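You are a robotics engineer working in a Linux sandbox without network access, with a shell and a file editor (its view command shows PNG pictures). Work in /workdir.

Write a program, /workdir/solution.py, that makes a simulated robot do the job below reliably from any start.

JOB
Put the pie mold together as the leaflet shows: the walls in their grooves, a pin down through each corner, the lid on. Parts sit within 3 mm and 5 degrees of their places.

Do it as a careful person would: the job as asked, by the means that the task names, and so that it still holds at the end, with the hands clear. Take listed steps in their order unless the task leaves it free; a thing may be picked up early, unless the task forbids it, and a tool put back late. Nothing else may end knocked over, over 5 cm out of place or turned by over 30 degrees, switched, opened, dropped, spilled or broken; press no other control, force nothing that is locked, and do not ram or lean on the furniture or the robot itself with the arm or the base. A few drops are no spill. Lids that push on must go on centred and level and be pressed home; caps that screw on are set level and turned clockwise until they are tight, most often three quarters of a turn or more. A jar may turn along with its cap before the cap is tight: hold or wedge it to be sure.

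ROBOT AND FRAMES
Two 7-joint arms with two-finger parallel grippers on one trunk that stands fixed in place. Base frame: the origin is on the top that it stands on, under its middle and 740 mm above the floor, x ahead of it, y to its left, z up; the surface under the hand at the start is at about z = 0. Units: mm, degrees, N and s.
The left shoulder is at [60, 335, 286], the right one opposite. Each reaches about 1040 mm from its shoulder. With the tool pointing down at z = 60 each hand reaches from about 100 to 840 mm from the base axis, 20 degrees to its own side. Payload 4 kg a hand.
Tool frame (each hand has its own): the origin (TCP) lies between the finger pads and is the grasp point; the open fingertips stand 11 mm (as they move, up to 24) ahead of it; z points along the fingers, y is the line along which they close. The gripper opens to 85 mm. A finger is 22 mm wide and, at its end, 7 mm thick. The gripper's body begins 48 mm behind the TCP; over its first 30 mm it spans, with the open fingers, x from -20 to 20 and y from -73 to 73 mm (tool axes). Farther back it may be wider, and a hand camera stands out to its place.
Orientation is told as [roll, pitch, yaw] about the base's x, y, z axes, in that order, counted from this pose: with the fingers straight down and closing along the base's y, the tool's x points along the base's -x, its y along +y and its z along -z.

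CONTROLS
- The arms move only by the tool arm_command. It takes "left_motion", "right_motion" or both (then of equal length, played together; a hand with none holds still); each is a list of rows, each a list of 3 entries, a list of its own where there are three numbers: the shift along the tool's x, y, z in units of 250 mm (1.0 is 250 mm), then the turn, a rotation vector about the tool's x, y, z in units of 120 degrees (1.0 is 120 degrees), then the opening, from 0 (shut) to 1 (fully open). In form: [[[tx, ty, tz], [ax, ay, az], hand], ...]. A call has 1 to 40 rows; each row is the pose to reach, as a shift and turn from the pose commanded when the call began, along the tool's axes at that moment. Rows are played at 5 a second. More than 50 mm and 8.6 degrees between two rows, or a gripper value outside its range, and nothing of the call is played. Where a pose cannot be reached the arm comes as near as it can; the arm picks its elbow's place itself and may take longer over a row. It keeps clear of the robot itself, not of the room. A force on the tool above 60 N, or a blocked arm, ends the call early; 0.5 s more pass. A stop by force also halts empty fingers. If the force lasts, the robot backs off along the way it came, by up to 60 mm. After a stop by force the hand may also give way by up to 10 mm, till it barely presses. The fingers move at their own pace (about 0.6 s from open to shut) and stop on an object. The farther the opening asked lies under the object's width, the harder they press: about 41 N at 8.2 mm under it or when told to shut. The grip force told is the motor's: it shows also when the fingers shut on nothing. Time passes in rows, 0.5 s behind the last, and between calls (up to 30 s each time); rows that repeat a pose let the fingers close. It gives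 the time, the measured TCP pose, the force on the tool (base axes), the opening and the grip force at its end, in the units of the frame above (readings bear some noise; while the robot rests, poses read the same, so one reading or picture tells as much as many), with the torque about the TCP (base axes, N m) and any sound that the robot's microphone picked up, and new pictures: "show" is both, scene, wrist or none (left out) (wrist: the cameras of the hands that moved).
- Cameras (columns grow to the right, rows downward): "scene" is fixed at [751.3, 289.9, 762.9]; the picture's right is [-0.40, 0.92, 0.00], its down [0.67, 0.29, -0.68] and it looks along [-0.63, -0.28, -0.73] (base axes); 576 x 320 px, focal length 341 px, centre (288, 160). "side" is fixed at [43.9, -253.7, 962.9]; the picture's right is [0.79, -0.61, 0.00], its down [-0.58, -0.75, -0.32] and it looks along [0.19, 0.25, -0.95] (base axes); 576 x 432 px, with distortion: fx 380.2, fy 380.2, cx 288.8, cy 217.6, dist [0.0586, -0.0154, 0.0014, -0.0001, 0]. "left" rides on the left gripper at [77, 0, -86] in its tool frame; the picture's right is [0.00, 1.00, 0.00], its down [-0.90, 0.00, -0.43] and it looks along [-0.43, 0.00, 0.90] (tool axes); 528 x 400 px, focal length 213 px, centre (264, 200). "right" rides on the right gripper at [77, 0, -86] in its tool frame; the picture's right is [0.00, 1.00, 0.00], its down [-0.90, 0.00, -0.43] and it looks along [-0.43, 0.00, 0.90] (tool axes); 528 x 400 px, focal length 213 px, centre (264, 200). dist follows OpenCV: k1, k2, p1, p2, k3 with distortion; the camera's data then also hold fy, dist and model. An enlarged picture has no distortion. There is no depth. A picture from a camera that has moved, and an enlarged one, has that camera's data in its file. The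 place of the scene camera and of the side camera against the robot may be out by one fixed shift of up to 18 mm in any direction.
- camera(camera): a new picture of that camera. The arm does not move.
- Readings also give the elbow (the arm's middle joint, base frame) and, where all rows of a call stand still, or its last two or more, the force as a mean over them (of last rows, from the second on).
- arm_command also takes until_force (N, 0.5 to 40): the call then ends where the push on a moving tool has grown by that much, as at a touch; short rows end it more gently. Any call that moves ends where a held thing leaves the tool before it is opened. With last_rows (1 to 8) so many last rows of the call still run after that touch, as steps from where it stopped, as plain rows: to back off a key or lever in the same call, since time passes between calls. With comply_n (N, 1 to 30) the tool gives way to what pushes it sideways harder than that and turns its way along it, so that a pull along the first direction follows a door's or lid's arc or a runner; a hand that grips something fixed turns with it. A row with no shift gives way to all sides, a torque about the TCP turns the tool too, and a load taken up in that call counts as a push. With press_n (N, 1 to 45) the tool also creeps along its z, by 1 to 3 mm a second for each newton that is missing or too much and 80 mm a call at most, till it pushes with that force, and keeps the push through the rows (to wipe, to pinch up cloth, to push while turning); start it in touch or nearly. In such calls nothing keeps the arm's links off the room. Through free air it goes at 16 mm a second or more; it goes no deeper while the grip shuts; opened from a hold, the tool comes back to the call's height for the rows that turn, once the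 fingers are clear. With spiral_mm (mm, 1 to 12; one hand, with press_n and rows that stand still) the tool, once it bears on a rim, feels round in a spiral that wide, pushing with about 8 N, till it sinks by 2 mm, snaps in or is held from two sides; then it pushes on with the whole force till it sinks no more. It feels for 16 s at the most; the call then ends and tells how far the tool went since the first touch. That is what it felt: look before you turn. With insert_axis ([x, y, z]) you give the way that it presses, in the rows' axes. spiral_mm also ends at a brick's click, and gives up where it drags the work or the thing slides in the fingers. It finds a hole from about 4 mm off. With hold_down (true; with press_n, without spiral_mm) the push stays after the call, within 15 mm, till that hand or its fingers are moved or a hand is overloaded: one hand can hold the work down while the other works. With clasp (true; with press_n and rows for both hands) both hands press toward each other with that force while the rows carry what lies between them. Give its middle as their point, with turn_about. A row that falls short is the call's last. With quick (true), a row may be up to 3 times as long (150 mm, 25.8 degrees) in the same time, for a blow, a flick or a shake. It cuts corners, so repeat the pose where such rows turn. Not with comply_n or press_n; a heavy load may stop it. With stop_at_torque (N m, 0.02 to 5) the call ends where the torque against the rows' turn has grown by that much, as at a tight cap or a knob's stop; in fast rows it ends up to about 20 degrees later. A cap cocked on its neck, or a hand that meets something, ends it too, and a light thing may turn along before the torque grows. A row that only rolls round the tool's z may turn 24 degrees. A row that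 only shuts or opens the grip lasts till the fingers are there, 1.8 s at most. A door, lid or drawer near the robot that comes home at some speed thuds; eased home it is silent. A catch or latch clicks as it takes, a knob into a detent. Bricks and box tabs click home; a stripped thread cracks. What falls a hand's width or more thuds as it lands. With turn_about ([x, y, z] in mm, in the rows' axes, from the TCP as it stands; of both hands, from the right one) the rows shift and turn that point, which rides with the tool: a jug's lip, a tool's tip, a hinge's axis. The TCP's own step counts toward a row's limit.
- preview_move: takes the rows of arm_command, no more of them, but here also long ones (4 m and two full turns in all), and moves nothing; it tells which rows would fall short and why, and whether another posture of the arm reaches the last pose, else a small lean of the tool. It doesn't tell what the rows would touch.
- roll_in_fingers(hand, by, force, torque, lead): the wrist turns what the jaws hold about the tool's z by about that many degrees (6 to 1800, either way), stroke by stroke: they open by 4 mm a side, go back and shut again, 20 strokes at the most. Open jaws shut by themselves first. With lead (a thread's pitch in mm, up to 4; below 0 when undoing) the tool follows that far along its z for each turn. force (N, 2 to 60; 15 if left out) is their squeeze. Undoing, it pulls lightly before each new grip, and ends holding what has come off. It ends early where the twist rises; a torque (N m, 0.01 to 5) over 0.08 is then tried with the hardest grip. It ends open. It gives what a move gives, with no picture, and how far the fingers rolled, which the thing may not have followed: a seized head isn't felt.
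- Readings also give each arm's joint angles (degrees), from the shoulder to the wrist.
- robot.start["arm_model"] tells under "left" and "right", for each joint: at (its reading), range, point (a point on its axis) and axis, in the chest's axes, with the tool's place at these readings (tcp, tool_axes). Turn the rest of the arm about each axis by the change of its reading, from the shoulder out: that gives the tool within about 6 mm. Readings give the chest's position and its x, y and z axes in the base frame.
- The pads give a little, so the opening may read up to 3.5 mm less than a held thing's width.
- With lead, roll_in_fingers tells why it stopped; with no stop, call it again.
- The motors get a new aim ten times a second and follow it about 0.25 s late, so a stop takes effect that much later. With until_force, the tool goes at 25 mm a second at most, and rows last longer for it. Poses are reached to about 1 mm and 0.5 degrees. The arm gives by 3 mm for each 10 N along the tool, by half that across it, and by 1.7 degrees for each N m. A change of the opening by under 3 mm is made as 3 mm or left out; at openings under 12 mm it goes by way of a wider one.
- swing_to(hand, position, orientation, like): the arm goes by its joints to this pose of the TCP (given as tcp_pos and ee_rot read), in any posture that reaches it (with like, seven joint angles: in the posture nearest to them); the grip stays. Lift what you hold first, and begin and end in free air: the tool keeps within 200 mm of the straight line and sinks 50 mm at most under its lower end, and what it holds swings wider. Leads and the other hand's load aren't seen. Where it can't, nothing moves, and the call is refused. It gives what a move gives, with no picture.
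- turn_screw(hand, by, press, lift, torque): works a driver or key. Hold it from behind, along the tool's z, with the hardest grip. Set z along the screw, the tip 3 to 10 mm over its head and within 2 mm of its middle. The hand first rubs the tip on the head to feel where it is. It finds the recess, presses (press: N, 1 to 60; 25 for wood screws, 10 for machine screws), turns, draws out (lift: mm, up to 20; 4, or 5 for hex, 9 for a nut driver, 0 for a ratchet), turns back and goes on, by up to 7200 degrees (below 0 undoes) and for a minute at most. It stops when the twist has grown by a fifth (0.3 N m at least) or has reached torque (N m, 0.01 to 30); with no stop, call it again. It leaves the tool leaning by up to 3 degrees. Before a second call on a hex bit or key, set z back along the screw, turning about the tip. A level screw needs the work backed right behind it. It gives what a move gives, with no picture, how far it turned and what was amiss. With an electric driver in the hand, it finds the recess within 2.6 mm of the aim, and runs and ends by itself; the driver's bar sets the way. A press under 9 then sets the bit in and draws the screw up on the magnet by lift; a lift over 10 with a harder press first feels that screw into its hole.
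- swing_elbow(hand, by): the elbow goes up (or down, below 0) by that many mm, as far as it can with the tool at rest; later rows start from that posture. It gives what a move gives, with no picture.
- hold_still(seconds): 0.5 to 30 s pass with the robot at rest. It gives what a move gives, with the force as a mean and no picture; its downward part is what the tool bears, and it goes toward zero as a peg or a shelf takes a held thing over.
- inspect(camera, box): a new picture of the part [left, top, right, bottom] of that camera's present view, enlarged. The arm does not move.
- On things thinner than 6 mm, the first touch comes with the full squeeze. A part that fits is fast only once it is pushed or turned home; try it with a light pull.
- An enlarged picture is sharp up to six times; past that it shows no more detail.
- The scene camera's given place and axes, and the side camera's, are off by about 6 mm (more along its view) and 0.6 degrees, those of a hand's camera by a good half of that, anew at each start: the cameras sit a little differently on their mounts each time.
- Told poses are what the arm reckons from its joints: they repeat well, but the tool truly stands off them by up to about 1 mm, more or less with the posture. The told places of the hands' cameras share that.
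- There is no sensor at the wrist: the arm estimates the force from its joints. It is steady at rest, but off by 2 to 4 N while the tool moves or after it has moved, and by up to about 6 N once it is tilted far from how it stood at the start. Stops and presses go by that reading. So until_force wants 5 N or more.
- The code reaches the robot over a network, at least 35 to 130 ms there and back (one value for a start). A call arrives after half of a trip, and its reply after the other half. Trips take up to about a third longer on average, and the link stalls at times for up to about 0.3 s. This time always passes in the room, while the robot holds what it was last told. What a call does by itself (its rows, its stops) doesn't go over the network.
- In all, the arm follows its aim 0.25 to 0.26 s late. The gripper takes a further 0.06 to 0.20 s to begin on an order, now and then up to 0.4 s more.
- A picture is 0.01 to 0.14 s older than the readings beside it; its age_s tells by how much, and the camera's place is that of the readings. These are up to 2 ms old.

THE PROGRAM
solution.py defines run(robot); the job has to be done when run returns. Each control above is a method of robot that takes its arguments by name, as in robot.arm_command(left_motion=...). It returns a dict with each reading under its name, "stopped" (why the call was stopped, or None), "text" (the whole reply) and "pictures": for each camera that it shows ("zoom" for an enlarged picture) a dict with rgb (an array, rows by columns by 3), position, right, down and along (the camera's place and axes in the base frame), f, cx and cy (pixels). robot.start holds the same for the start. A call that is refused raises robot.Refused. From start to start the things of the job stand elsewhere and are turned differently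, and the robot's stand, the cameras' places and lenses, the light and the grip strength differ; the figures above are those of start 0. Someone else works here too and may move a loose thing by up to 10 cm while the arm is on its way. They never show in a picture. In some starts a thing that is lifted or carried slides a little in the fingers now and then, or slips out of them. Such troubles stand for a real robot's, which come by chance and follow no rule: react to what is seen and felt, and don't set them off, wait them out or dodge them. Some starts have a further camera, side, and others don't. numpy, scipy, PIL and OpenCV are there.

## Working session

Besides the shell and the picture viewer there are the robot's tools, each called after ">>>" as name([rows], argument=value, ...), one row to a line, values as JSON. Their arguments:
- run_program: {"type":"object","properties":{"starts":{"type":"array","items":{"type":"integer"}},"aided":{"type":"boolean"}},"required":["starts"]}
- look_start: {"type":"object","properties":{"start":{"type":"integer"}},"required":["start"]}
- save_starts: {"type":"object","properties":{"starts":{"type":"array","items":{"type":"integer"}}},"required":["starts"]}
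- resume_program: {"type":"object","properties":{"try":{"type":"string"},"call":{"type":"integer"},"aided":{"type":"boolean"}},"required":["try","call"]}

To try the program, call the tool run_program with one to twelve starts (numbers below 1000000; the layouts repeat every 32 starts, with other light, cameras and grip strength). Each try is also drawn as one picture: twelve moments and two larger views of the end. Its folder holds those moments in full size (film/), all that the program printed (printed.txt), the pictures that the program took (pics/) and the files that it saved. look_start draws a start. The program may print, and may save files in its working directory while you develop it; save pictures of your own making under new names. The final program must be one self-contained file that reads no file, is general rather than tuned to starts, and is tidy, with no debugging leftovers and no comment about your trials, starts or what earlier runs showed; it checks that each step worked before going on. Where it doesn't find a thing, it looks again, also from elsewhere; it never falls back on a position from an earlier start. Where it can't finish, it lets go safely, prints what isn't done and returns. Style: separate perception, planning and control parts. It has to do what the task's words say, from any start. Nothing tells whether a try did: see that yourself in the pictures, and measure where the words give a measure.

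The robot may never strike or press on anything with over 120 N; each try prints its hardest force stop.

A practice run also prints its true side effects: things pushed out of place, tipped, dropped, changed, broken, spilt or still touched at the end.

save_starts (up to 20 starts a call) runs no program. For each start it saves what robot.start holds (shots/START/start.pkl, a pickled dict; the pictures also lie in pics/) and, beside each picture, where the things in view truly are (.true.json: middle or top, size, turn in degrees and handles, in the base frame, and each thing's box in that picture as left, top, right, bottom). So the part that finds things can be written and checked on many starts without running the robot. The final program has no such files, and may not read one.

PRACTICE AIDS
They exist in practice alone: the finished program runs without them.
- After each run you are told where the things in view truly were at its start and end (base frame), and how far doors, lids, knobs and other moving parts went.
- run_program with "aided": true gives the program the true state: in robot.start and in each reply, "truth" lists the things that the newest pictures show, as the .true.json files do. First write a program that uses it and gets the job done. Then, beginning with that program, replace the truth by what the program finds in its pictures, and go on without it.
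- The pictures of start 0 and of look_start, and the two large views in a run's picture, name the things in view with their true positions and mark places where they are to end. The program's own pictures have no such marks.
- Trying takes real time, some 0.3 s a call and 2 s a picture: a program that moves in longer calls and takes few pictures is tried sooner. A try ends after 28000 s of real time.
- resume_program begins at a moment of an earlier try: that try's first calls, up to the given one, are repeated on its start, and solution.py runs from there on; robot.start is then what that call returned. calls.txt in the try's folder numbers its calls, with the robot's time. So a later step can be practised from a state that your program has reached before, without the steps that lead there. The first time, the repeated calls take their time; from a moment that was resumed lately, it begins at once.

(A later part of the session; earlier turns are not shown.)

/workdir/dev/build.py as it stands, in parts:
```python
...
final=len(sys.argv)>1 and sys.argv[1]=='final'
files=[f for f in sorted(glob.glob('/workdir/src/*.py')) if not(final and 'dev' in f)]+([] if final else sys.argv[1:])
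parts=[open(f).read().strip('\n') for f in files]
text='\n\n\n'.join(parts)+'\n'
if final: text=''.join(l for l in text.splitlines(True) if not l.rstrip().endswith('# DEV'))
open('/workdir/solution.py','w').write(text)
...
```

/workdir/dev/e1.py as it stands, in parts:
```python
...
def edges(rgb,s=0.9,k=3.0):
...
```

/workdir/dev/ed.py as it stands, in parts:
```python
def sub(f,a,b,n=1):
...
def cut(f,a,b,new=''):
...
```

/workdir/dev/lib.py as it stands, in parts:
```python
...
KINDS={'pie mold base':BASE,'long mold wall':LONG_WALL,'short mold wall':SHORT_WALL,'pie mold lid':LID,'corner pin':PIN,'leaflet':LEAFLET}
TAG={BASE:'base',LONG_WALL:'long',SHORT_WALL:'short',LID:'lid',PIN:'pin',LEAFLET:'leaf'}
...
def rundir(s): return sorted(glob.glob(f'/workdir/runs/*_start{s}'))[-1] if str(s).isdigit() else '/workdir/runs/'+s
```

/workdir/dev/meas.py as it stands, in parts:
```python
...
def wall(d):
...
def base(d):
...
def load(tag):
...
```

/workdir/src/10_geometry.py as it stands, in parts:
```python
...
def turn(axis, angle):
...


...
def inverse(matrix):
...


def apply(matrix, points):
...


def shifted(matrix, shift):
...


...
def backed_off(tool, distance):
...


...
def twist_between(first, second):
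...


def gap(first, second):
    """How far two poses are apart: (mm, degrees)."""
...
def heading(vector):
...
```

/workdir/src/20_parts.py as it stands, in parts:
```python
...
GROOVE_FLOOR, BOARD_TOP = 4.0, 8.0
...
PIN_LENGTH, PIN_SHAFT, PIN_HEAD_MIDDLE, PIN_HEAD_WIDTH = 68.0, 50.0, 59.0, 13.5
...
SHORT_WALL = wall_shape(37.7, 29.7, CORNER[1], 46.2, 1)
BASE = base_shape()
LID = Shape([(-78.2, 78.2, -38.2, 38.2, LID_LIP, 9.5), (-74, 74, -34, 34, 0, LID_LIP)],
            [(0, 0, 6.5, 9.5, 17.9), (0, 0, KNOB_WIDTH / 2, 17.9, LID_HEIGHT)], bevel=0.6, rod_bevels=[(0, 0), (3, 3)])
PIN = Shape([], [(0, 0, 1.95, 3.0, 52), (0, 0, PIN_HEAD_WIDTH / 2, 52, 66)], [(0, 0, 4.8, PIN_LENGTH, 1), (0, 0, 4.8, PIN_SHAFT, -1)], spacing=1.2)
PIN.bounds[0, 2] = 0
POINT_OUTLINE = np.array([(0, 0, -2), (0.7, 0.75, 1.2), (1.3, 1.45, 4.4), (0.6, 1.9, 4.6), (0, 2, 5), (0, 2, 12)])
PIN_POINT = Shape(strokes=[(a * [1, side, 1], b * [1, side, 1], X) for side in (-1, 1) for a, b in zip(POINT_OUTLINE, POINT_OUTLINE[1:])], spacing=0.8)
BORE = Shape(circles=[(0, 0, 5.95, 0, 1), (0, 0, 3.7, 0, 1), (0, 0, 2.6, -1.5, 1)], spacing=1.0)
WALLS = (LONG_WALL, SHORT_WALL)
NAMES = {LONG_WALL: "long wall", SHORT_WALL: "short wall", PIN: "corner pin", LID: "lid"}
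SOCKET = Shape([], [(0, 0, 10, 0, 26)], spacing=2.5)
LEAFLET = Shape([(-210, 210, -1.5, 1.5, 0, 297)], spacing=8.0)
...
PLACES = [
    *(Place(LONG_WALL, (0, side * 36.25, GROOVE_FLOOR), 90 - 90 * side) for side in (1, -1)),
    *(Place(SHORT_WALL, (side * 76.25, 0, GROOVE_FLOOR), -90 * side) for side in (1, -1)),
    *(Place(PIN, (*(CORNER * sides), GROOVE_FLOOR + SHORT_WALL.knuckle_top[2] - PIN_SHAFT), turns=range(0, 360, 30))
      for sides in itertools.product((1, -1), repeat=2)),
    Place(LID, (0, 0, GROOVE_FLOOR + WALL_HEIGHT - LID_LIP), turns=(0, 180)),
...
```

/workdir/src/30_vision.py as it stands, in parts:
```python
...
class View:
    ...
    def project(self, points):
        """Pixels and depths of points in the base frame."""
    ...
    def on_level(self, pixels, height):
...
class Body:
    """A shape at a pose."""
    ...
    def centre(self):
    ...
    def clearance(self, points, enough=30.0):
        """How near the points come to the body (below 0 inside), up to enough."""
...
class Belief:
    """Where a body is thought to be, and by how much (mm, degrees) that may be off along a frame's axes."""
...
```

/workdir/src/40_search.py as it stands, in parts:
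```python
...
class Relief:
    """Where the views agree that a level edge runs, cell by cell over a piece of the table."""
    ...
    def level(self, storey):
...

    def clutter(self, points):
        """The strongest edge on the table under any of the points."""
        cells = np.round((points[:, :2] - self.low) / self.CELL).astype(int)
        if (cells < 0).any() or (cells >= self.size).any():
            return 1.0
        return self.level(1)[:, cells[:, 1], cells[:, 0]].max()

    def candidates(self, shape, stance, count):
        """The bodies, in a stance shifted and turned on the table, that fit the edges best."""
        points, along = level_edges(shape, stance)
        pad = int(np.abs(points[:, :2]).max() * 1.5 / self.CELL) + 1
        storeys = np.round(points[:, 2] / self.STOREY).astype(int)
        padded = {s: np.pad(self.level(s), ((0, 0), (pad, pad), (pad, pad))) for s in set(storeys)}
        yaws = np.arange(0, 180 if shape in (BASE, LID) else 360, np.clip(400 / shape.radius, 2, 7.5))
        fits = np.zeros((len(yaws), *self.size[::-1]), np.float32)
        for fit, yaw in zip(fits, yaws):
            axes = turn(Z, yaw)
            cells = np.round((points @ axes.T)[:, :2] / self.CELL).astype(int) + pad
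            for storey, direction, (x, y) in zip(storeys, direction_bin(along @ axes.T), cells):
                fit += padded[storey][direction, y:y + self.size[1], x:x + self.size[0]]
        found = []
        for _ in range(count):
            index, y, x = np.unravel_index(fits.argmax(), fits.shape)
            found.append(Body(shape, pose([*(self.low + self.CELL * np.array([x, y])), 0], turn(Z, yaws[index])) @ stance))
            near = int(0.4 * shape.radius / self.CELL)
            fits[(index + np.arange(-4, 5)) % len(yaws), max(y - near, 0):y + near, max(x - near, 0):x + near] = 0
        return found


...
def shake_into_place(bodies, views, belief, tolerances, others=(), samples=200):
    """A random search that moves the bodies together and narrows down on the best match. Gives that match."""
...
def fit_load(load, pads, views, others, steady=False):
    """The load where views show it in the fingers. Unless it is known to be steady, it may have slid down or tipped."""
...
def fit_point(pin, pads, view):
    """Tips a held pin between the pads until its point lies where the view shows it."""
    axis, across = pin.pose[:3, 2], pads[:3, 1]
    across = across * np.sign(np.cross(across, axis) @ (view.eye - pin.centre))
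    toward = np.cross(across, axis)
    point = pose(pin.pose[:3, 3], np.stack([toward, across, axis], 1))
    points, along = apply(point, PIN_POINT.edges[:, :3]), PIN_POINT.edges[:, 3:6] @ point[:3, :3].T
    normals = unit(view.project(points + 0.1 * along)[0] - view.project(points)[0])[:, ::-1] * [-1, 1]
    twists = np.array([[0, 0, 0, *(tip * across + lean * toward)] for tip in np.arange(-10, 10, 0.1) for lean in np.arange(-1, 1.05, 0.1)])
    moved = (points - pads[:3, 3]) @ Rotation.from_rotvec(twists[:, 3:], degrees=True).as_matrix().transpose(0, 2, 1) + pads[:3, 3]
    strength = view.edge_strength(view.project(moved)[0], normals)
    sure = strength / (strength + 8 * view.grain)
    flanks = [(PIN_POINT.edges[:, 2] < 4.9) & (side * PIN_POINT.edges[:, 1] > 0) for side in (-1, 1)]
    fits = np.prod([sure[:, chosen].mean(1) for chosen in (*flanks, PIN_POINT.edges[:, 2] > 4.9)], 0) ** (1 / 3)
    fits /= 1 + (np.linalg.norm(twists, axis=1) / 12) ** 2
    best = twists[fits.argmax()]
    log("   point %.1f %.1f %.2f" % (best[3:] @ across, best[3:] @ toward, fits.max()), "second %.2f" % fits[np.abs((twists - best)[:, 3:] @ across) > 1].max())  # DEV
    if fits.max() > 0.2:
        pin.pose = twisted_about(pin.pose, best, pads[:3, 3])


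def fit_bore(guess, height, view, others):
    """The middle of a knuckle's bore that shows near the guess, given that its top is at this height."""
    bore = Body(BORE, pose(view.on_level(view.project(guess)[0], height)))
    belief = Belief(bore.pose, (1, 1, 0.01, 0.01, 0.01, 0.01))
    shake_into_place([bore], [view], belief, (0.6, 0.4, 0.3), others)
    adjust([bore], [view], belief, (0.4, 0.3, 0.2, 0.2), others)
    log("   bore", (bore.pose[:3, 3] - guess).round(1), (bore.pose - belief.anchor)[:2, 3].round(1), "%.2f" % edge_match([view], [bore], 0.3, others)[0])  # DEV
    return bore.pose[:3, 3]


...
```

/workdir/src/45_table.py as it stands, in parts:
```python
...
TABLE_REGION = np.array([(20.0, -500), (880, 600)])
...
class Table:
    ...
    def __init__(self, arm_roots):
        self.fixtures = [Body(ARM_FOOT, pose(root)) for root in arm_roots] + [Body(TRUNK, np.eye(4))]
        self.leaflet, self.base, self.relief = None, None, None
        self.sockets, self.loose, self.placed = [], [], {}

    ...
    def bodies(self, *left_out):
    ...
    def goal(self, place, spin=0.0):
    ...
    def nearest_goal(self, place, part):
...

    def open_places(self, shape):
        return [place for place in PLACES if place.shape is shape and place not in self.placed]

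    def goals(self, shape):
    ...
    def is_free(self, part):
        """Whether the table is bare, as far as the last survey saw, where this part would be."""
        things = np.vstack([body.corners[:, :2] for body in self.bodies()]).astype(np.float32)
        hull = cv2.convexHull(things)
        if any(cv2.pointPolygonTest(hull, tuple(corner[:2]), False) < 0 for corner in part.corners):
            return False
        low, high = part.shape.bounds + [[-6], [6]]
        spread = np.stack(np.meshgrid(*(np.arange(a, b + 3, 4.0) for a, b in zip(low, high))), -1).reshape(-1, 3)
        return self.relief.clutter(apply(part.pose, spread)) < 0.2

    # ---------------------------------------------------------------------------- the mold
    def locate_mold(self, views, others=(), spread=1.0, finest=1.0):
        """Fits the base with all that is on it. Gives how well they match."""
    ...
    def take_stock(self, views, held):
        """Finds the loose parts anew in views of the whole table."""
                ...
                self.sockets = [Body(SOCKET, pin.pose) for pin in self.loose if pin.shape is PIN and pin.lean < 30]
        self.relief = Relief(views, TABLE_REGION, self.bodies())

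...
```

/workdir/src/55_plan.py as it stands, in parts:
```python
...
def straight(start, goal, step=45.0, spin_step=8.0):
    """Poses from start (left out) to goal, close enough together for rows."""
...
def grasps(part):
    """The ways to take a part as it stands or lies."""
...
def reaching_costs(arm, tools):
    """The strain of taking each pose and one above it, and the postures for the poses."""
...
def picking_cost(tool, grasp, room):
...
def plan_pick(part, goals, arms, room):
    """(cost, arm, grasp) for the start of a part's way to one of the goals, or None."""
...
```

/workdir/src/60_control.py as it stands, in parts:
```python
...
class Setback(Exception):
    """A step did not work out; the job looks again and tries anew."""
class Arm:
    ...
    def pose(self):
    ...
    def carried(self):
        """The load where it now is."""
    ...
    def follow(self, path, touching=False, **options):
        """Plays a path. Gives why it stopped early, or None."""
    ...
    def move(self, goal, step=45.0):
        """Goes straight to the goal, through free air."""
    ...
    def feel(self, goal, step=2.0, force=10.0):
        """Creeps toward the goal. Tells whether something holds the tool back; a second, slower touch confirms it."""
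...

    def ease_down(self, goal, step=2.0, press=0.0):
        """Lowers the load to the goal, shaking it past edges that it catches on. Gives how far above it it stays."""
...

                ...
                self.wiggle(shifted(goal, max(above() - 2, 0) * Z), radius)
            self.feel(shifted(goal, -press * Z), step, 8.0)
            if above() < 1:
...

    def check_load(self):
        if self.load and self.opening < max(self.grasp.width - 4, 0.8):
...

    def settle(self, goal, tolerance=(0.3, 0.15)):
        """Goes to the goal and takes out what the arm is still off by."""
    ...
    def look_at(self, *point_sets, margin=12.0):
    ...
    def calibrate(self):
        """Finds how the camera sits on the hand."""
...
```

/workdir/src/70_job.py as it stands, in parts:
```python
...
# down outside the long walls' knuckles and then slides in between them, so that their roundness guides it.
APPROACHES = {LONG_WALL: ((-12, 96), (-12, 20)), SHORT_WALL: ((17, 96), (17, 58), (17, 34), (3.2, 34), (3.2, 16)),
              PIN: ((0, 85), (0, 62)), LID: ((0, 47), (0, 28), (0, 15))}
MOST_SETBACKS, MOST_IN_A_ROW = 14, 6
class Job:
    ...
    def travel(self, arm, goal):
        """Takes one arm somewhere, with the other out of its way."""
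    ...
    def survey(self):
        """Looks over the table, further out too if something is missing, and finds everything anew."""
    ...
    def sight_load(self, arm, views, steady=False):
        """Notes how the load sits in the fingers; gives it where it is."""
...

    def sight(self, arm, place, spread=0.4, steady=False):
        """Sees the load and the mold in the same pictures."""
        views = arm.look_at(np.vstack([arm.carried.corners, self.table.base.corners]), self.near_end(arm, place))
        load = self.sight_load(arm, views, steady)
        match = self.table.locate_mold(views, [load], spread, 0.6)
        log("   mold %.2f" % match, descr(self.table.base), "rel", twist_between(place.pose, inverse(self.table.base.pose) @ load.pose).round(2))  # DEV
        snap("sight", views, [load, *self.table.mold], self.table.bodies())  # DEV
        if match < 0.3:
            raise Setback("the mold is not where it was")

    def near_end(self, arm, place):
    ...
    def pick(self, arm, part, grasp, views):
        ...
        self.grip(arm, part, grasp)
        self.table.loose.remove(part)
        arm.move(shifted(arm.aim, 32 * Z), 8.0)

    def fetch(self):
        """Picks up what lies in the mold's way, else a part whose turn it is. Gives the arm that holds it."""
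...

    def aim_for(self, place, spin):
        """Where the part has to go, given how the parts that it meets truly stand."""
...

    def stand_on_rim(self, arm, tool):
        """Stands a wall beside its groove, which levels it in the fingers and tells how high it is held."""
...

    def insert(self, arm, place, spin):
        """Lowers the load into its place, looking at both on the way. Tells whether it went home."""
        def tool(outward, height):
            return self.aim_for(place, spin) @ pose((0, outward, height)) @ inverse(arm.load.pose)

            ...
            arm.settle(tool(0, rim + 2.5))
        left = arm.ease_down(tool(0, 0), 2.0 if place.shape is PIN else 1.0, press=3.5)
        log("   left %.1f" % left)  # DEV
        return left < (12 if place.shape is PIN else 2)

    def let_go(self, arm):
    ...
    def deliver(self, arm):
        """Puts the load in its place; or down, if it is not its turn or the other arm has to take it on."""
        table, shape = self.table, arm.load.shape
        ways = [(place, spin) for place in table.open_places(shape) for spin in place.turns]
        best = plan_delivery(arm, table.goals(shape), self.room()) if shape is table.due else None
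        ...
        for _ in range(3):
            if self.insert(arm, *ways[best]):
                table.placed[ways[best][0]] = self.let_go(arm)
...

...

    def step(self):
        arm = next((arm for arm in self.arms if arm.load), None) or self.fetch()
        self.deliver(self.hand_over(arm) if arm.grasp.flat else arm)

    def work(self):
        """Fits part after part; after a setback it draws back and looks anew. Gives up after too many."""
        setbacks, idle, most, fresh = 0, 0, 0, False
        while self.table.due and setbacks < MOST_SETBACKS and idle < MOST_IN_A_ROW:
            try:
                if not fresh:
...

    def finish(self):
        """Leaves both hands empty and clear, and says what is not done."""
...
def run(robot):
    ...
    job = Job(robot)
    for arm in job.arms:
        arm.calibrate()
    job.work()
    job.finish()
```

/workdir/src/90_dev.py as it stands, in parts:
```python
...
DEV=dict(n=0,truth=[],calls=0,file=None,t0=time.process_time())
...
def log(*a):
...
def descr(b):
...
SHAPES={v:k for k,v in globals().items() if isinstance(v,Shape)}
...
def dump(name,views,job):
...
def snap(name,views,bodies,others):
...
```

```bash
cd /workdir && cat > /tmp/e.py <<'EOF'
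exec(open('/workdir/dev/ed.py').read())
sub('20_parts.py','[(0, 0, -2), (0.7, 0.75, 1.2), (1.3, 1.45, 4.4), (0.6, 1.9, 4.6), (0, 2, 5), (0, 2, 12)]','[(0, 0, 0.3), (1.3, 1.45, 6.7), (0.6, 1.9, 6.9), (0, 2, 7.3), (0, 2, 14)]')
sub('20_parts.py','(0, 0, 1.95, 3.0, 52)','(0, 0, 1.95, 4.0, 52)')
sub('40_search.py','''    flanks = [(PIN_POINT.edges[:, 2] < 4.9) & (side * PIN_POINT.edges[:, 1] > 0) for side in (-1, 1)]
    fits = np.prod([sure[:, chosen].mean(1) for chosen in (*flanks, PIN_POINT.edges[:, 2] > 4.9)], 0) ** (1 / 3)
''','''    cone, right = PIN_POINT.edges[:, 0] > 0, PIN_POINT.edges[:, 1] > 0
    fits = np.prod([sure[:, chosen].mean(1) for chosen in (cone & right, cone & ~right, ~cone)], 0) ** (1 / 3)
''')
sub('60_control.py','''    def check_load(self):''','''    def thread(self, goal, heights):
        """Lowers a pin to the goal by way of these heights over it. Where it lands on a rim, it tries beside that spot."""
        beside = [np.zeros(3), *(1.5 * turn(Z, yaw) @ goal[:3, 0] * [1, 1, 0] for yaw in (0, 180, 90, 270))]
        for height in heights:
            for attempt, shift in enumerate(beside):
                if attempt:
                    self.move(shifted(self.aim, 4 * Z))
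                    self.settle(shifted(goal, shift + (self.aim - goal)[2, 3] * Z))
                stopped = self.follow(straight(self.aim, shifted(goal, shift + height * Z), 0.8), touching=True, until_force=6)
                log("   thread", height, bool(stopped), twist_between(goal, self.pose)[:3].round(1), self.force)  # DEV
                self.check_load()
                if (self.pose - goal)[2, 3] < height + 2.5:
                    break
            else:
                return False
        self.feel(shifted(goal, -3.5 * Z), 1.5, 8.0)
        return (self.pose - goal)[2, 3] < 5

    def check_load(self):''')
sub('70_job.py','''SHORT_WALL: ((17, 96), (17, 58), (17, 34), (3.2, 34), (3.2, 16)),
              PIN: ((0, 85), (0, 62)), LID: ((0, 47), (0, 28), (0, 15))}''','''LID: ((0, 47), (0, 28), (0, 15)),
              SHORT_WALL: ((17, 96), (17, 58), (17, 34), (3.2, 34), (3.2, 16))}''')
cut('70_job.py','    def aim_for(','    def stand_on_rim','''    def sight_point(self, arm):
        """Notes where the point of a held pin is."""
        views = arm.look_at(arm.carried.corners, arm.carried.pose[None, :3, 3])
        pin = self.sight_load(arm, views[:1])
        fit_point(pin, arm.pose @ arm.grasp.pads, views[1])
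        snap("point", views, [pin], [])  # DEV
        arm.load.pose = inverse(arm.pose) @ pin.pose

    def insert_pin(self, arm, place, spin):
        """Lowers a pin through the two knuckles of a corner. Tells whether it went home."""
        def tool(height):
            return pose(bore + (height - PIN_SHAFT) * Z, turn(Z, heading(self.table.goal(place, spin)[:3, 0]))) @ inverse(arm.load.pose)

        bore = self.table.bore(place)
        self.travel(arm, tool(100))
        self.sight_point(arm)
        self.sight_mold(arm, arm.look_at(np.vstack([body.corners for body in self.table.mold])), 1.0)
        bore = self.table.bore(place)
        arm.settle(tool(100), (1, 0.3))
        if arm.feel(tool(64), 4.0, 8.0):
            return False
        views = arm.look_at(np.vstack([arm.carried.corners, self.table.base.corners]), bore[None])
        pin = fit_load(arm.carried, arm.pose @ arm.grasp.pads, views[:1], self.table.bodies())
        if np.linalg.norm(pin.centre - arm.carried.centre) > 2.5:
            log("   slid", pin.centre - arm.carried.centre)  # DEV
            return False
        self.sight_mold(arm, views, 0.4)
        bore = fit_bore(self.table.bore(place), views[1], [arm.carried])
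        snap("bore", views, [arm.carried, Body(BORE, pose(bore))], [])  # DEV
        arm.settle(tool(PIN_SHAFT + 6), (0.25, 0.15))
        return arm.thread(tool(0), (PIN_SHAFT - 10, PIN_SHAFT - 32))

''')
sub('70_job.py','''        load = self.sight_load(arm, views, steady)
        match = self.table.locate_mold(views, [load], spread, 0.6)
        log("   mold %.2f" % match, descr(self.table.base), "rel", twist_between(place.pose, inverse(self.table.base.pose) @ load.pose).round(2))  # DEV
        snap("sight", views, [load, *self.table.mold], self.table.bodies())  # DEV
        if match < 0.3:
            raise Setback("the mold is not where it was")
''','''        self.sight_load(arm, views, steady)
        self.sight_mold(arm, views, spread)
        log("   rel", twist_between(place.pose, inverse(self.table.base.pose) @ arm.carried.pose).round(2))  # DEV
''')
sub('70_job.py','''    def sight(self, arm''','''    def sight_mold(self, arm, views, spread):
        match = self.table.locate_mold(views, [arm.carried], spread, 0.6)
        log("   mold %.2f" % match, descr(self.table.base))  # DEV
        snap("sight", views, [arm.carried, *self.table.mold], self.table.bodies())  # DEV
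        if match < 0.3:
            raise Setback("the mold is not where it was")

    def sight(self, arm''')
sub('70_job.py','self.aim_for(place, spin) @ pose','self.table.goal(place, spin) @ pose')
sub('70_job.py','''        left = arm.ease_down(tool(0, 0), 2.0 if place.shape is PIN else 1.0, press=3.5)
        log("   left %.1f" % left)  # DEV
        return left < (12 if place.shape is PIN else 2)
''','''        left = arm.ease_down(tool(0, 0))
        log("   left %.1f" % left)  # DEV
        return left < 2
''')
sub('60_control.py','def ease_down(self, goal, step=2.0, press=0.0):','def ease_down(self, goal):')
sub('60_control.py','self.feel(shifted(goal, -press * Z), step, 8.0)','self.feel(shifted(goal, -3.5 * Z), 1.0, 8.0)')
sub('70_job.py','            if self.insert(arm, *ways[best]):','            if (self.insert_pin if shape is PIN else self.insert)(arm, *ways[best]):')
sub('70_job.py','''        self.table.loose.remove(part)
''','''        self.table.loose.remove(part)
        if part.shape is PIN:
            self.sight_load(arm, arm.look_at(arm.carried.corners), steady=True)
''')
sub('45_table.py','''    def open_places(''','''    def bore(self, place):
        """Where a pin enters the upper knuckle on its way to this place, given how the short walls truly stand."""
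        tops = [apply(wall.pose, wall.shape.knuckle_top * [end, 1, 1]) for wall in self.placed.values() if wall.shape is SHORT_WALL for end in (1, -1)]
        top = min(tops, key=lambda top: np.linalg.norm(top - self.goal(place)[:3, 3]))
        return np.array([*top[:2], GROOVE_FLOOR + SHORT_WALL.knuckle_top[2]])

    def open_places(''')
sub('40_search.py','''def fit_bore(guess, height, view, others):
    """The middle of a knuckle's bore that shows near the guess, given that its top is at this height."""
    bore = Body(BORE, pose(view.on_level(view.project(guess)[0], height)))
    belief = Belief(bore.pose, (1, 1, 0.01, 0.01, 0.01, 0.01))
    shake_into_place([bore], [view], belief, (0.6, 0.4, 0.3), others)
''','''def fit_bore(guess, view, others):
    """The middle of a knuckle's bore that shows near the guess, at the height of the guess."""
    bore = Body(BORE, pose(guess))
    belief = Belief(bore.pose, (1.5, 1.5, 0.01, 0.01, 0.01, 0.01))
    shake_into_place([bore], [view], belief, (1.0, 0.6, 0.4, 0.3), others)
''')
sub('40_search.py','''(bore.pose[:3, 3] - guess).round(1), (bore.pose - belief.anchor)[:2, 3].round(1), ''','''(bore.pose[:3, 3] - guess).round(1), ''')
sub('70_job.py','''    def step(self):
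''','''    def step(self):
        keep(self)  # DEV
''')
sub('70_job.py','''        table, shape = self.table, arm.load.shape
        ways =''','''        keep(self)  # DEV
        table, shape = self.table, arm.load.shape
        ways =''')
sub('70_job.py','''    for arm in job.arms:
        arm.calibrate()
''','''    if dev_restore(job): return  # DEV
    for arm in job.arms:
        arm.calibrate()
''')
sub('70_job.py','''        setbacks, idle, most, fresh = 0, 0, 0, False
''','''        setbacks, idle, most, fresh = 0, 0, 0, False
        fresh = bool(RESUME)  # DEV
''')
# clutter map instead of a whole relief
sub('45_table.py','self.leaflet, self.base, self.relief = None, None, None','self.leaflet, self.base, self.clutter = None, None, None')
sub('45_table.py','''        return self.relief.clutter(apply(part.pose, spread)) < 0.2
''','''        cells = np.round((apply(part.pose, spread)[:, :2] - TABLE_REGION[0]) / Relief.CELL).astype(int)
        inside = ((cells >= 0) & (cells < self.clutter.shape[::-1])).all()
        return inside and not self.clutter[cells[:, 1], cells[:, 0]].any()
''')
sub('45_table.py','self.relief = Relief(views, TABLE_REGION, self.bodies())','self.clutter = Relief(views, TABLE_REGION, self.bodies()).level(1).max(0) > 0.2')
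cut('40_search.py','    def clutter(self','    def candidates(')
open('/workdir/src/90_dev.py','a').write('''
import io, base64, zlib
RESUME=None
class _P(pickle.Pickler):
    def persistent_id(self,o):
        if isinstance(o,Shape): return ('S',SHAPES[o])
        if isinstance(o,Place): return ('P',PLACES.index(o))
        if isinstance(o,type) and o.__name__ in ('Body','Grasp'): return ('S',o.__name__)
class _U(pickle.Unpickler):
    def persistent_load(self,p): return globals()[p[1]] if p[0]=='S' else PLACES[p[1]]
def _flat(o):
    if isinstance(o,(Body,Grasp)): return ('OBJ',type(o).__name__,_flat(o.__dict__))
    if isinstance(o,dict): return {k:_flat(v) for k,v in o.items()}
    if isinstance(o,list): return [_flat(v) for v in o]
    return o
def _unflat(o):
    if isinstance(o,tuple) and len(o)==3 and isinstance(o[0],str) and o[0]=='OBJ':
        x=object.__new__(globals()[o[1]]);x.__dict__.update(_unflat(o[2]));return x
    if isinstance(o,dict): return {k:_unflat(v) for k,v in o.items()}
    if isinstance(o,list): return [_unflat(v) for v in o]
    return o
def keep(job):
    st=dict(table=job.table.__dict__,arms=[{k:v for k,v in a.__dict__.items() if k not in ('robot','chain')} for a in job.arms],calls=DEV['calls'],truth=DEV['truth'])
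    for a in st['arms']: a['reading']={k:v for k,v in a['reading'].items() if k not in ('pictures','truth')}
    f=io.BytesIO();_P(f).dump(_flat(st))
    open('state_%04d.z'%DEV['calls'],'wb').write(zlib.compress(f.getvalue()))
def load_state(raw): return _unflat(_U(io.BytesIO(zlib.decompress(raw))).load())
def dev_restore(job):
    if not RESUME: return False
    st=load_state(base64.b64decode(RESUME))
    job.table.__dict__.update(st['table'])
    for a,s in zip(job.arms,st['arms']): a.__dict__.update(s)
    DEV['calls']=st['calls']+2;DEV['truth']=st['truth']
    job.work();job.finish()
    return True
''')
s=open('/workdir/dev/build.py').read()
s=s.replace("files=[f","res=None\nif len(sys.argv)>1 and sys.argv[1]=='resume':\n    import base64\n    res=base64.b64encode(open('/workdir/runs/%s/state_%04d.z'%(sys.argv[2],int(sys.argv[3])),'rb').read()).decode();del sys.argv[1:4]\nfiles=[f")
s=s.replace("if final: text=","if res: text+='RESUME=%r\\n'%res\nif final: text=")
open('/workdir/dev/build.py','w').write(s)
EOF
python /tmp/e.py && python dev/build.py && W=150 dev/L 9 | grep -n -B14 -m1 "cannot be taken"
```

```text
2112 lines
69-293 feel False [0.3 -0.4 0.4] [-0.7 0.3 0.9]
70-296 load short 0.55 [193.6 10.4 54.] yaw=149.7 lean=0.2 <[-0.4 0.4 1.] -0 t0> [-0.1 0.1 0.9 -0.1 -0.6 0.]
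71-296 mold 0.77 base 0.00 [236. 83. 4.6] yaw=59.6 lean=0.4 <[-1. -1. 0.6] -0 t0> rel [-3.55 -0.43 16.3 0.17 0.03 0.14]
72-302 feel True [0.3 0.3 12.1] [-1.2 0. 1.1]
73-302 rim: pitch -0.1 rise -0.1
74-310 load short 0.54 [195. 13.8 44.7] yaw=149.7 lean=0.4 <[0. -0.2 0.7] -0 t0> [-0.1 0.1 1.1 -0.1 -0.5 -0.]
75-310 mold 0.75 base 0.00 [235.9 82.8 4.8] yaw=59.5 lean=0.4 <[-1.1 -1.2 0.8] -0 t0> rel [0.53 0.03 6.71 -0.06 -0.27 0.24]
76-316 feel True [-0.2 0.3 3.2] [0.2 0.5 1.2]
77-316 left -0.3
78-329 misfit long 0.68 [272. 62.4 36.1] yaw=-120.4 lean=0.5 <[0. -0.6 -0.9] -0 t0> [0.3 -0.1 0.7]
79-329 misfit long 0.70 [201.5 102.8 36.7] yaw=59.7 lean=0.7 <[0.5 -1.2 -0.3] -0 t0> [0.4 0.2 0.7]
80-329 misfit short 0.67 [195.7 13. 36.6] yaw=149.8 lean=0.5 <[0.7 -1. -0.4] -0 t0> [0.5 0.3 0.7]
81-329 fit short 0.58 [165.3 -279.3 33.7] yaw=118.0 lean=1.2 <[0.3 -0.3 0.7] 0 t0> left 27.6
82-340 refresh short 0.74 [165.6 -281.2 33.7] yaw=118.1 lean=0.3 <[0.6 -2.2 0.7] 0 t0>
83:340 SETBACK a short wall cannot be taken
```

```bash
cd /workdir && ls shots | tr '\n' ' '; ls runs/016_start9/*survey* ; cat >> dev/lib.py <<'EOF'
class FakeRobot:
    def __init__(s,n): s.start=pickle.load(open(f'/workdir/shots/{n}/start.pkl','rb'))
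def fake_job(n,dumpfile=None):
    job=Job(FakeRobot(n))
    if dumpfile:
        ex=pickle.load(open(dumpfile,'rb'))['extra'];t=job.table
        for nm,p,m in ex['bodies']:
            b=Body(globals()[nm],p);b.match=m
            if nm=='LEAFLET': t.leaflet=b
            elif nm=='BASE': t.base=b
            elif nm=='SOCKET': t.sockets.append(b)
            elif b.shape in NAMES:
                pl=[q for q in PLACES if q.shape is b.shape and gap(t.nearest_goal(q,b),b.pose)[0]<6]
                if pl: t.placed[pl[0]]=b
                else: t.loose.append(b)
    return job
def state_job(run,call):
    import types
    g=globals();sv={k:g[k] for k in ('log','snap','descr','TAG')}
    exec(open('/workdir/src/90_dev.py').read(),g);g.update(sv)
    d=rundir(run);job=Job(FakeRobot(int(d.split('start')[-1])%32))
    st=load_state(open(d+'/state_%04d.z'%call,'rb').read())
    job.table.__dict__.update(st['table'])
    for a,s in zip(job.arms,st['arms']): a.__dict__.update(s)
    return job,st['truth']
def dump(*a): pass
def keep(*a): pass
EOF
cat > /tmp/a.py <<'EOF'
exec(open('/workdir/dev/lib.py').read())
job=fake_job(9,sorted(glob.glob('/workdir/runs/016_start9/*survey.pkl'))[-1])
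t=job.table
for b in t.loose: print(descr(b))
part=[b for b in t.loose if b.shape is SHORT_WALL][0]
room=job.room(part)
for g in grasps(part):
    tool=part.pose@g.tool
    print(g.opening,tool[:3,2],'pick %.1f'%picking_cost(tool,g,room),[round(room.clearance([backed_off(tool,d)],g.opening),1) for d in (0,20,45,90)],[round(reaching_costs(a,[tool])[0][0],1) for a in job.arms])
EOF
python /tmp/a.py
```

```text
0 1 10 11 12 13 14 15 16 17 18 19 2 20 21 22 23 24 25 26 27 28 29 3 30 31 4 5 6 7 8 9 runs/016_start9/001_survey.pkl
runs/016_start9/027_survey.pkl
runs/016_start9/030_survey.pkl
runs/016_start9/033_survey.pkl
runs/016_start9/036_survey.pkl
runs/016_start9/039_survey.pkl
lid c=[ 355.5 -185.1   24.7] yaw=84.5 tilt=0.1
pin c=[211.7 -80.2  43.7] yaw=0.1 tilt=2.4
pin c=[226.  240.   42.7] yaw=-0.1 tilt=1.5
pin c=[275.5 -79.   43.5] yaw=-0.0 tilt=1.9
pin c=[291.  239.7  41.8] yaw=-0.0 tilt=2.2
short c=[ 165.  -279.7   33.9] yaw=118.2 tilt=1.5
34 [-0.02 -0.02 -1.  ] pick inf [np.float64(3.7), np.float64(4.4), np.float64(-0.7), np.float64(-7.2)] [np.float64(inf), np.float64(0.3)]
22 [-0.02 -0.02 -1.  ] pick inf [np.float64(5.2), np.float64(5.9), np.float64(-0.7), np.float64(-6.1)] [np.float64(inf), np.float64(0.3)]
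34 [-0.02 -0.02 -1.  ] pick inf [np.float64(3.7), np.float64(4.4), np.float64(-0.7), np.float64(-7.2)] [np.float64(inf), np.float64(2.1)]
22 [-0.02 -0.02 -1.  ] pick inf [np.float64(5.2), np.float64(5.9), np.float64(-0.7), np.float64(-6.1)] [np.float64(inf), np.float64(2.1)]
34 [-0.11  0.15 -0.98] pick inf [np.float64(4.8), np.float64(5.5), np.float64(0.6), np.float64(-2.0)] [np.float64(inf), np.float64(0.3)]
22 [-0.11  0.15 -0.98] pick inf [np.float64(6.3), np.float64(7.0), np.float64(0.6), np.float64(-1.1)] [np.float64(inf), np.float64(0.3)]
34 [-0.11  0.15 -0.98] pick inf [np.float64(4.8), np.float64(5.5), np.float64(0.6), np.float64(-2.0)] [np.float64(inf), np.float64(2.2)]
22 [-0.11  0.15 -0.98] pick inf [np.float64(6.3), np.float64(7.0), np.float64(0.6), np.float64(-1.1)] [np.float64(inf), np.float64(2.2)]
34 [ 0.07 -0.18 -0.98] pick inf [np.float64(3.7), np.float64(4.4), np.float64(0.1), np.float64(-3.6)] [np.float64(inf), np.float64(0.3)]
22 [ 0.07 -0.18 -0.98] pick inf [np.float64(5.2), np.float64(5.9), np.float64(0.1), np.float64(-2.7)] [np.float64(inf), np.float64(0.3)]
34 [ 0.07 -0.18 -0.98] pick inf [np.float64(3.7), np.float64(4.4), np.float64(0.1), np.float64(-3.6)] [np.float64(inf), np.float64(1.8)]
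22 [ 0.07 -0.18 -0.98] pick inf [np.float64(5.2), np.float64(5.9), np.float64(0.1), np.float64(-2.7)] [np.float64(inf), np.float64(1.8)]
34 [-0.18  0.29 -0.94] pick 4.3 [np.float64(6.9), np.float64(9.3), np.float64(7.3), np.float64(7.3)] [np.float64(inf), np.float64(inf)]
22 [-0.18  0.29 -0.94] pick 4.2 [np.float64(8.0), np.float64(10.2), np.float64(7.9), np.float64(7.8)] [np.float64(inf), np.float64(inf)]
34 [-0.18  0.29 -0.94] pick 4.3 [np.float64(6.9), np.float64(9.3), np.float64(7.3), np.float64(7.3)] [np.float64(inf), np.float64(inf)]
22 [-0.18  0.29 -0.94] pick 4.2 [np.float64(8.0), np.float64(10.2), np.float64(7.9), np.float64(7.8)] [np.float64(inf), np.float64(inf)]
34 [ 0.14 -0.32 -0.94] pick inf [np.float64(4.5), np.float64(6.9), np.float64(3.3), np.float64(1.2)] [np.float64(inf), np.float64(0.4)]
22 [ 0.14 -0.32 -0.94] pick 18.8 [np.float64(6.0), np.float64(7.4), np.float64(3.6), np.float64(1.9)] [np.float64(inf), np.float64(0.4)]
34 [ 0.14 -0.32 -0.94] pick inf [np.float64(4.5), np.float64(6.9), np.float64(3.3), np.float64(1.2)] [np.float64(inf), np.float64(1.4)]
22 [ 0.14 -0.32 -0.94] pick 18.8 [np.float64(6.0), np.float64(7.4), np.float64(3.6), np.float64(1.9)] [np.float64(inf), np.float64(1.4)]
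```

View /workdir/runs/016_start9/film.png

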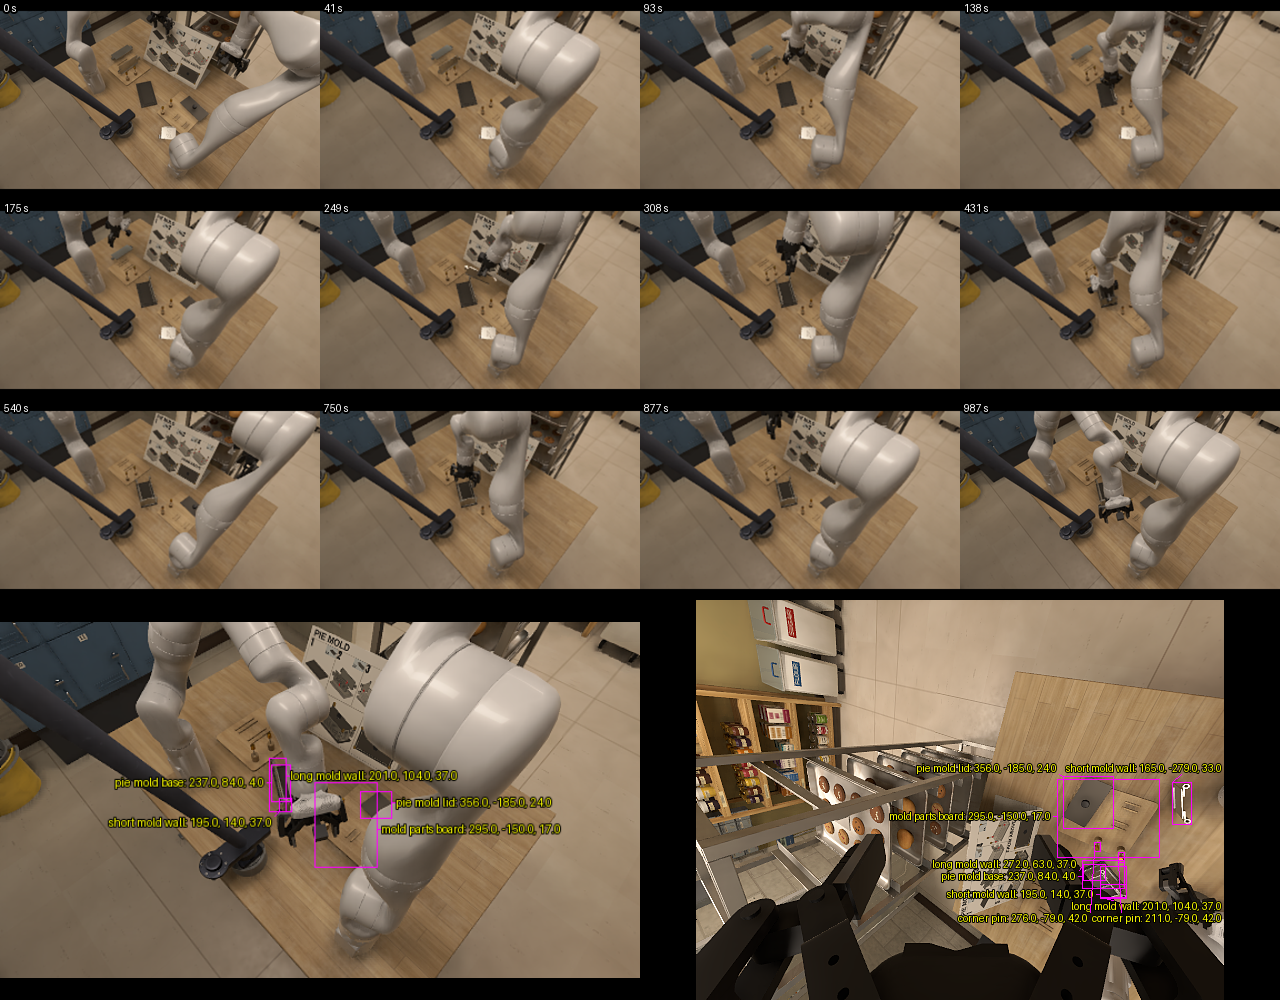

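```bash
cd /workdir && cat > dev/all.py <<'EOF'
exec(open('/workdir/dev/lib.py').read())
def truths(n):
    T=[]
    for f in glob.glob(f'/workdir/shots/{n}/pics/*.true.json'):
        for t in json.load(open(f))['things']:
            if 'centre' in t and not any(o['name']==t['name'] and o['centre']==t['centre'] for o in T): T.append(t)
    return T
def true_job(n,flip=1):
    job=fake_job(n);t=job.table
    for o in truths(n):
        sh=KINDS.get(o['name'])
        if sh is None: continue
        if sh is LEAFLET: t.leaflet=Body(sh,pose(np.array([*o['centre'][:2],3])+turn(Z,o['yaw'])@[0,-96,0],turn(Z,o['yaw'])@turn(X,-30)));continue
        ax=turn(Z,o['yaw']+(180 if sh in WALLS else 0))
        if sh in WALLS and o['tilt']>45: ax=ax@turn(X,o['tilt'] if o['tilt']>91 else -o['tilt'])
        b=Body(sh,pose(np.array(o['centre'])-ax@sh.centre,ax));b.tilt=o['tilt']
        if sh is BASE: t.base=b
        else: t.loose.append(b)
        if sh is PIN: t.sockets.append(Body(SOCKET,b.pose))
    return job
if __name__=='__main__' and 'all' in sys.argv[0]:
  for n in map(int,sys.argv[1:]):
    job=true_job(n);t=job.table;out=[]
    for a in job.arms: a.parked=True
    cnt=[sum(b.shape is s for b in t.loose) for s in NAMES]
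    for sh in NAMES:
        parts=[b for b in t.loose if b.shape is sh]
        for b in parts:
            room=job.room(b);cs=[]
            for pl in t.open_places(sh)[:1 if sh is not PIN else 4]:
                w=plan_pick(b,t.goals(sh) if sh is not PIN else [t.goal(pl,s) for s in pl.turns],job.arms,room);cs.append(w[0] if w else np.inf)
            if max(cs)>7: out.append('%s@%s t%d %s'%(TAG[sh],b.centre[:2].round(),b.tilt,np.round(cs,0)))
        for b in parts: t.loose.remove(b)
        for pl in t.open_places(sh): t.placed[pl]=Body(sh,t.goal(pl))
    print(n,cnt if cnt!=[2,2,4,1] else '',out,flush=True)
EOF
(python dev/all.py $(seq 0 15) > /tmp/o1 2>&1 &  python dev/all.py $(seq 16 31) > /tmp/o2 2>&1; wait); cat /tmp/o1 /tmp/o2
```

```text
0  []
1  ['pin@[176. 291.] t2 [9. 9. 9. 9.]']
2  []
3  ['lid@[335. -14.] t5 [inf]']
4  ['short@[ 127. -229.] t0 [12.]']
5  ['pin@[176. 290.] t2 [9. 9. 9. 9.]']
6  []
7  ['long@[258. 468.] t90 [8.]']
8  ['short@[ 104. -203.] t0 [8.]']
9  ['long@[353. 455.] t90 [8.]', 'short@[ 165. -279.] t0 [21.]']
10  ['long@[321. 343.] t0 [9.]']
11  []
12  []
13  ['pin@[ 161. -129.] t2 [6. 6. 6. 8.]']
14  ['pin@[167. 297.] t2 [inf inf inf inf]']
15  ['short@[  75. -238.] t0 [11.]', 'pin@[176. 291.] t2 [9. 9. 9. 9.]']
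16  []
17  []
18  []
19  ['long@[307. 408.] t96 [9.]', 'short@[ 258. -343.] t80 [inf]']
20  []
21  []
22  []
23  ['long@[268. 482.] t90 [9.]']
24  ['short@[ 143. -246.] t80 [inf]']
25  []
26  ['pin@[176. 291.] t2 [9. 9. 9. 9.]']
27  []
28  ['short@[ 170. -331.] t0 [inf]']
29  []
30  ['pin@[176. 291.] t2 [9. 9. 9. 9.]']
31  ['short@[ 239. -265.] t72 [inf]', 'short@[ 200. -251.] t93 [inf]']
```

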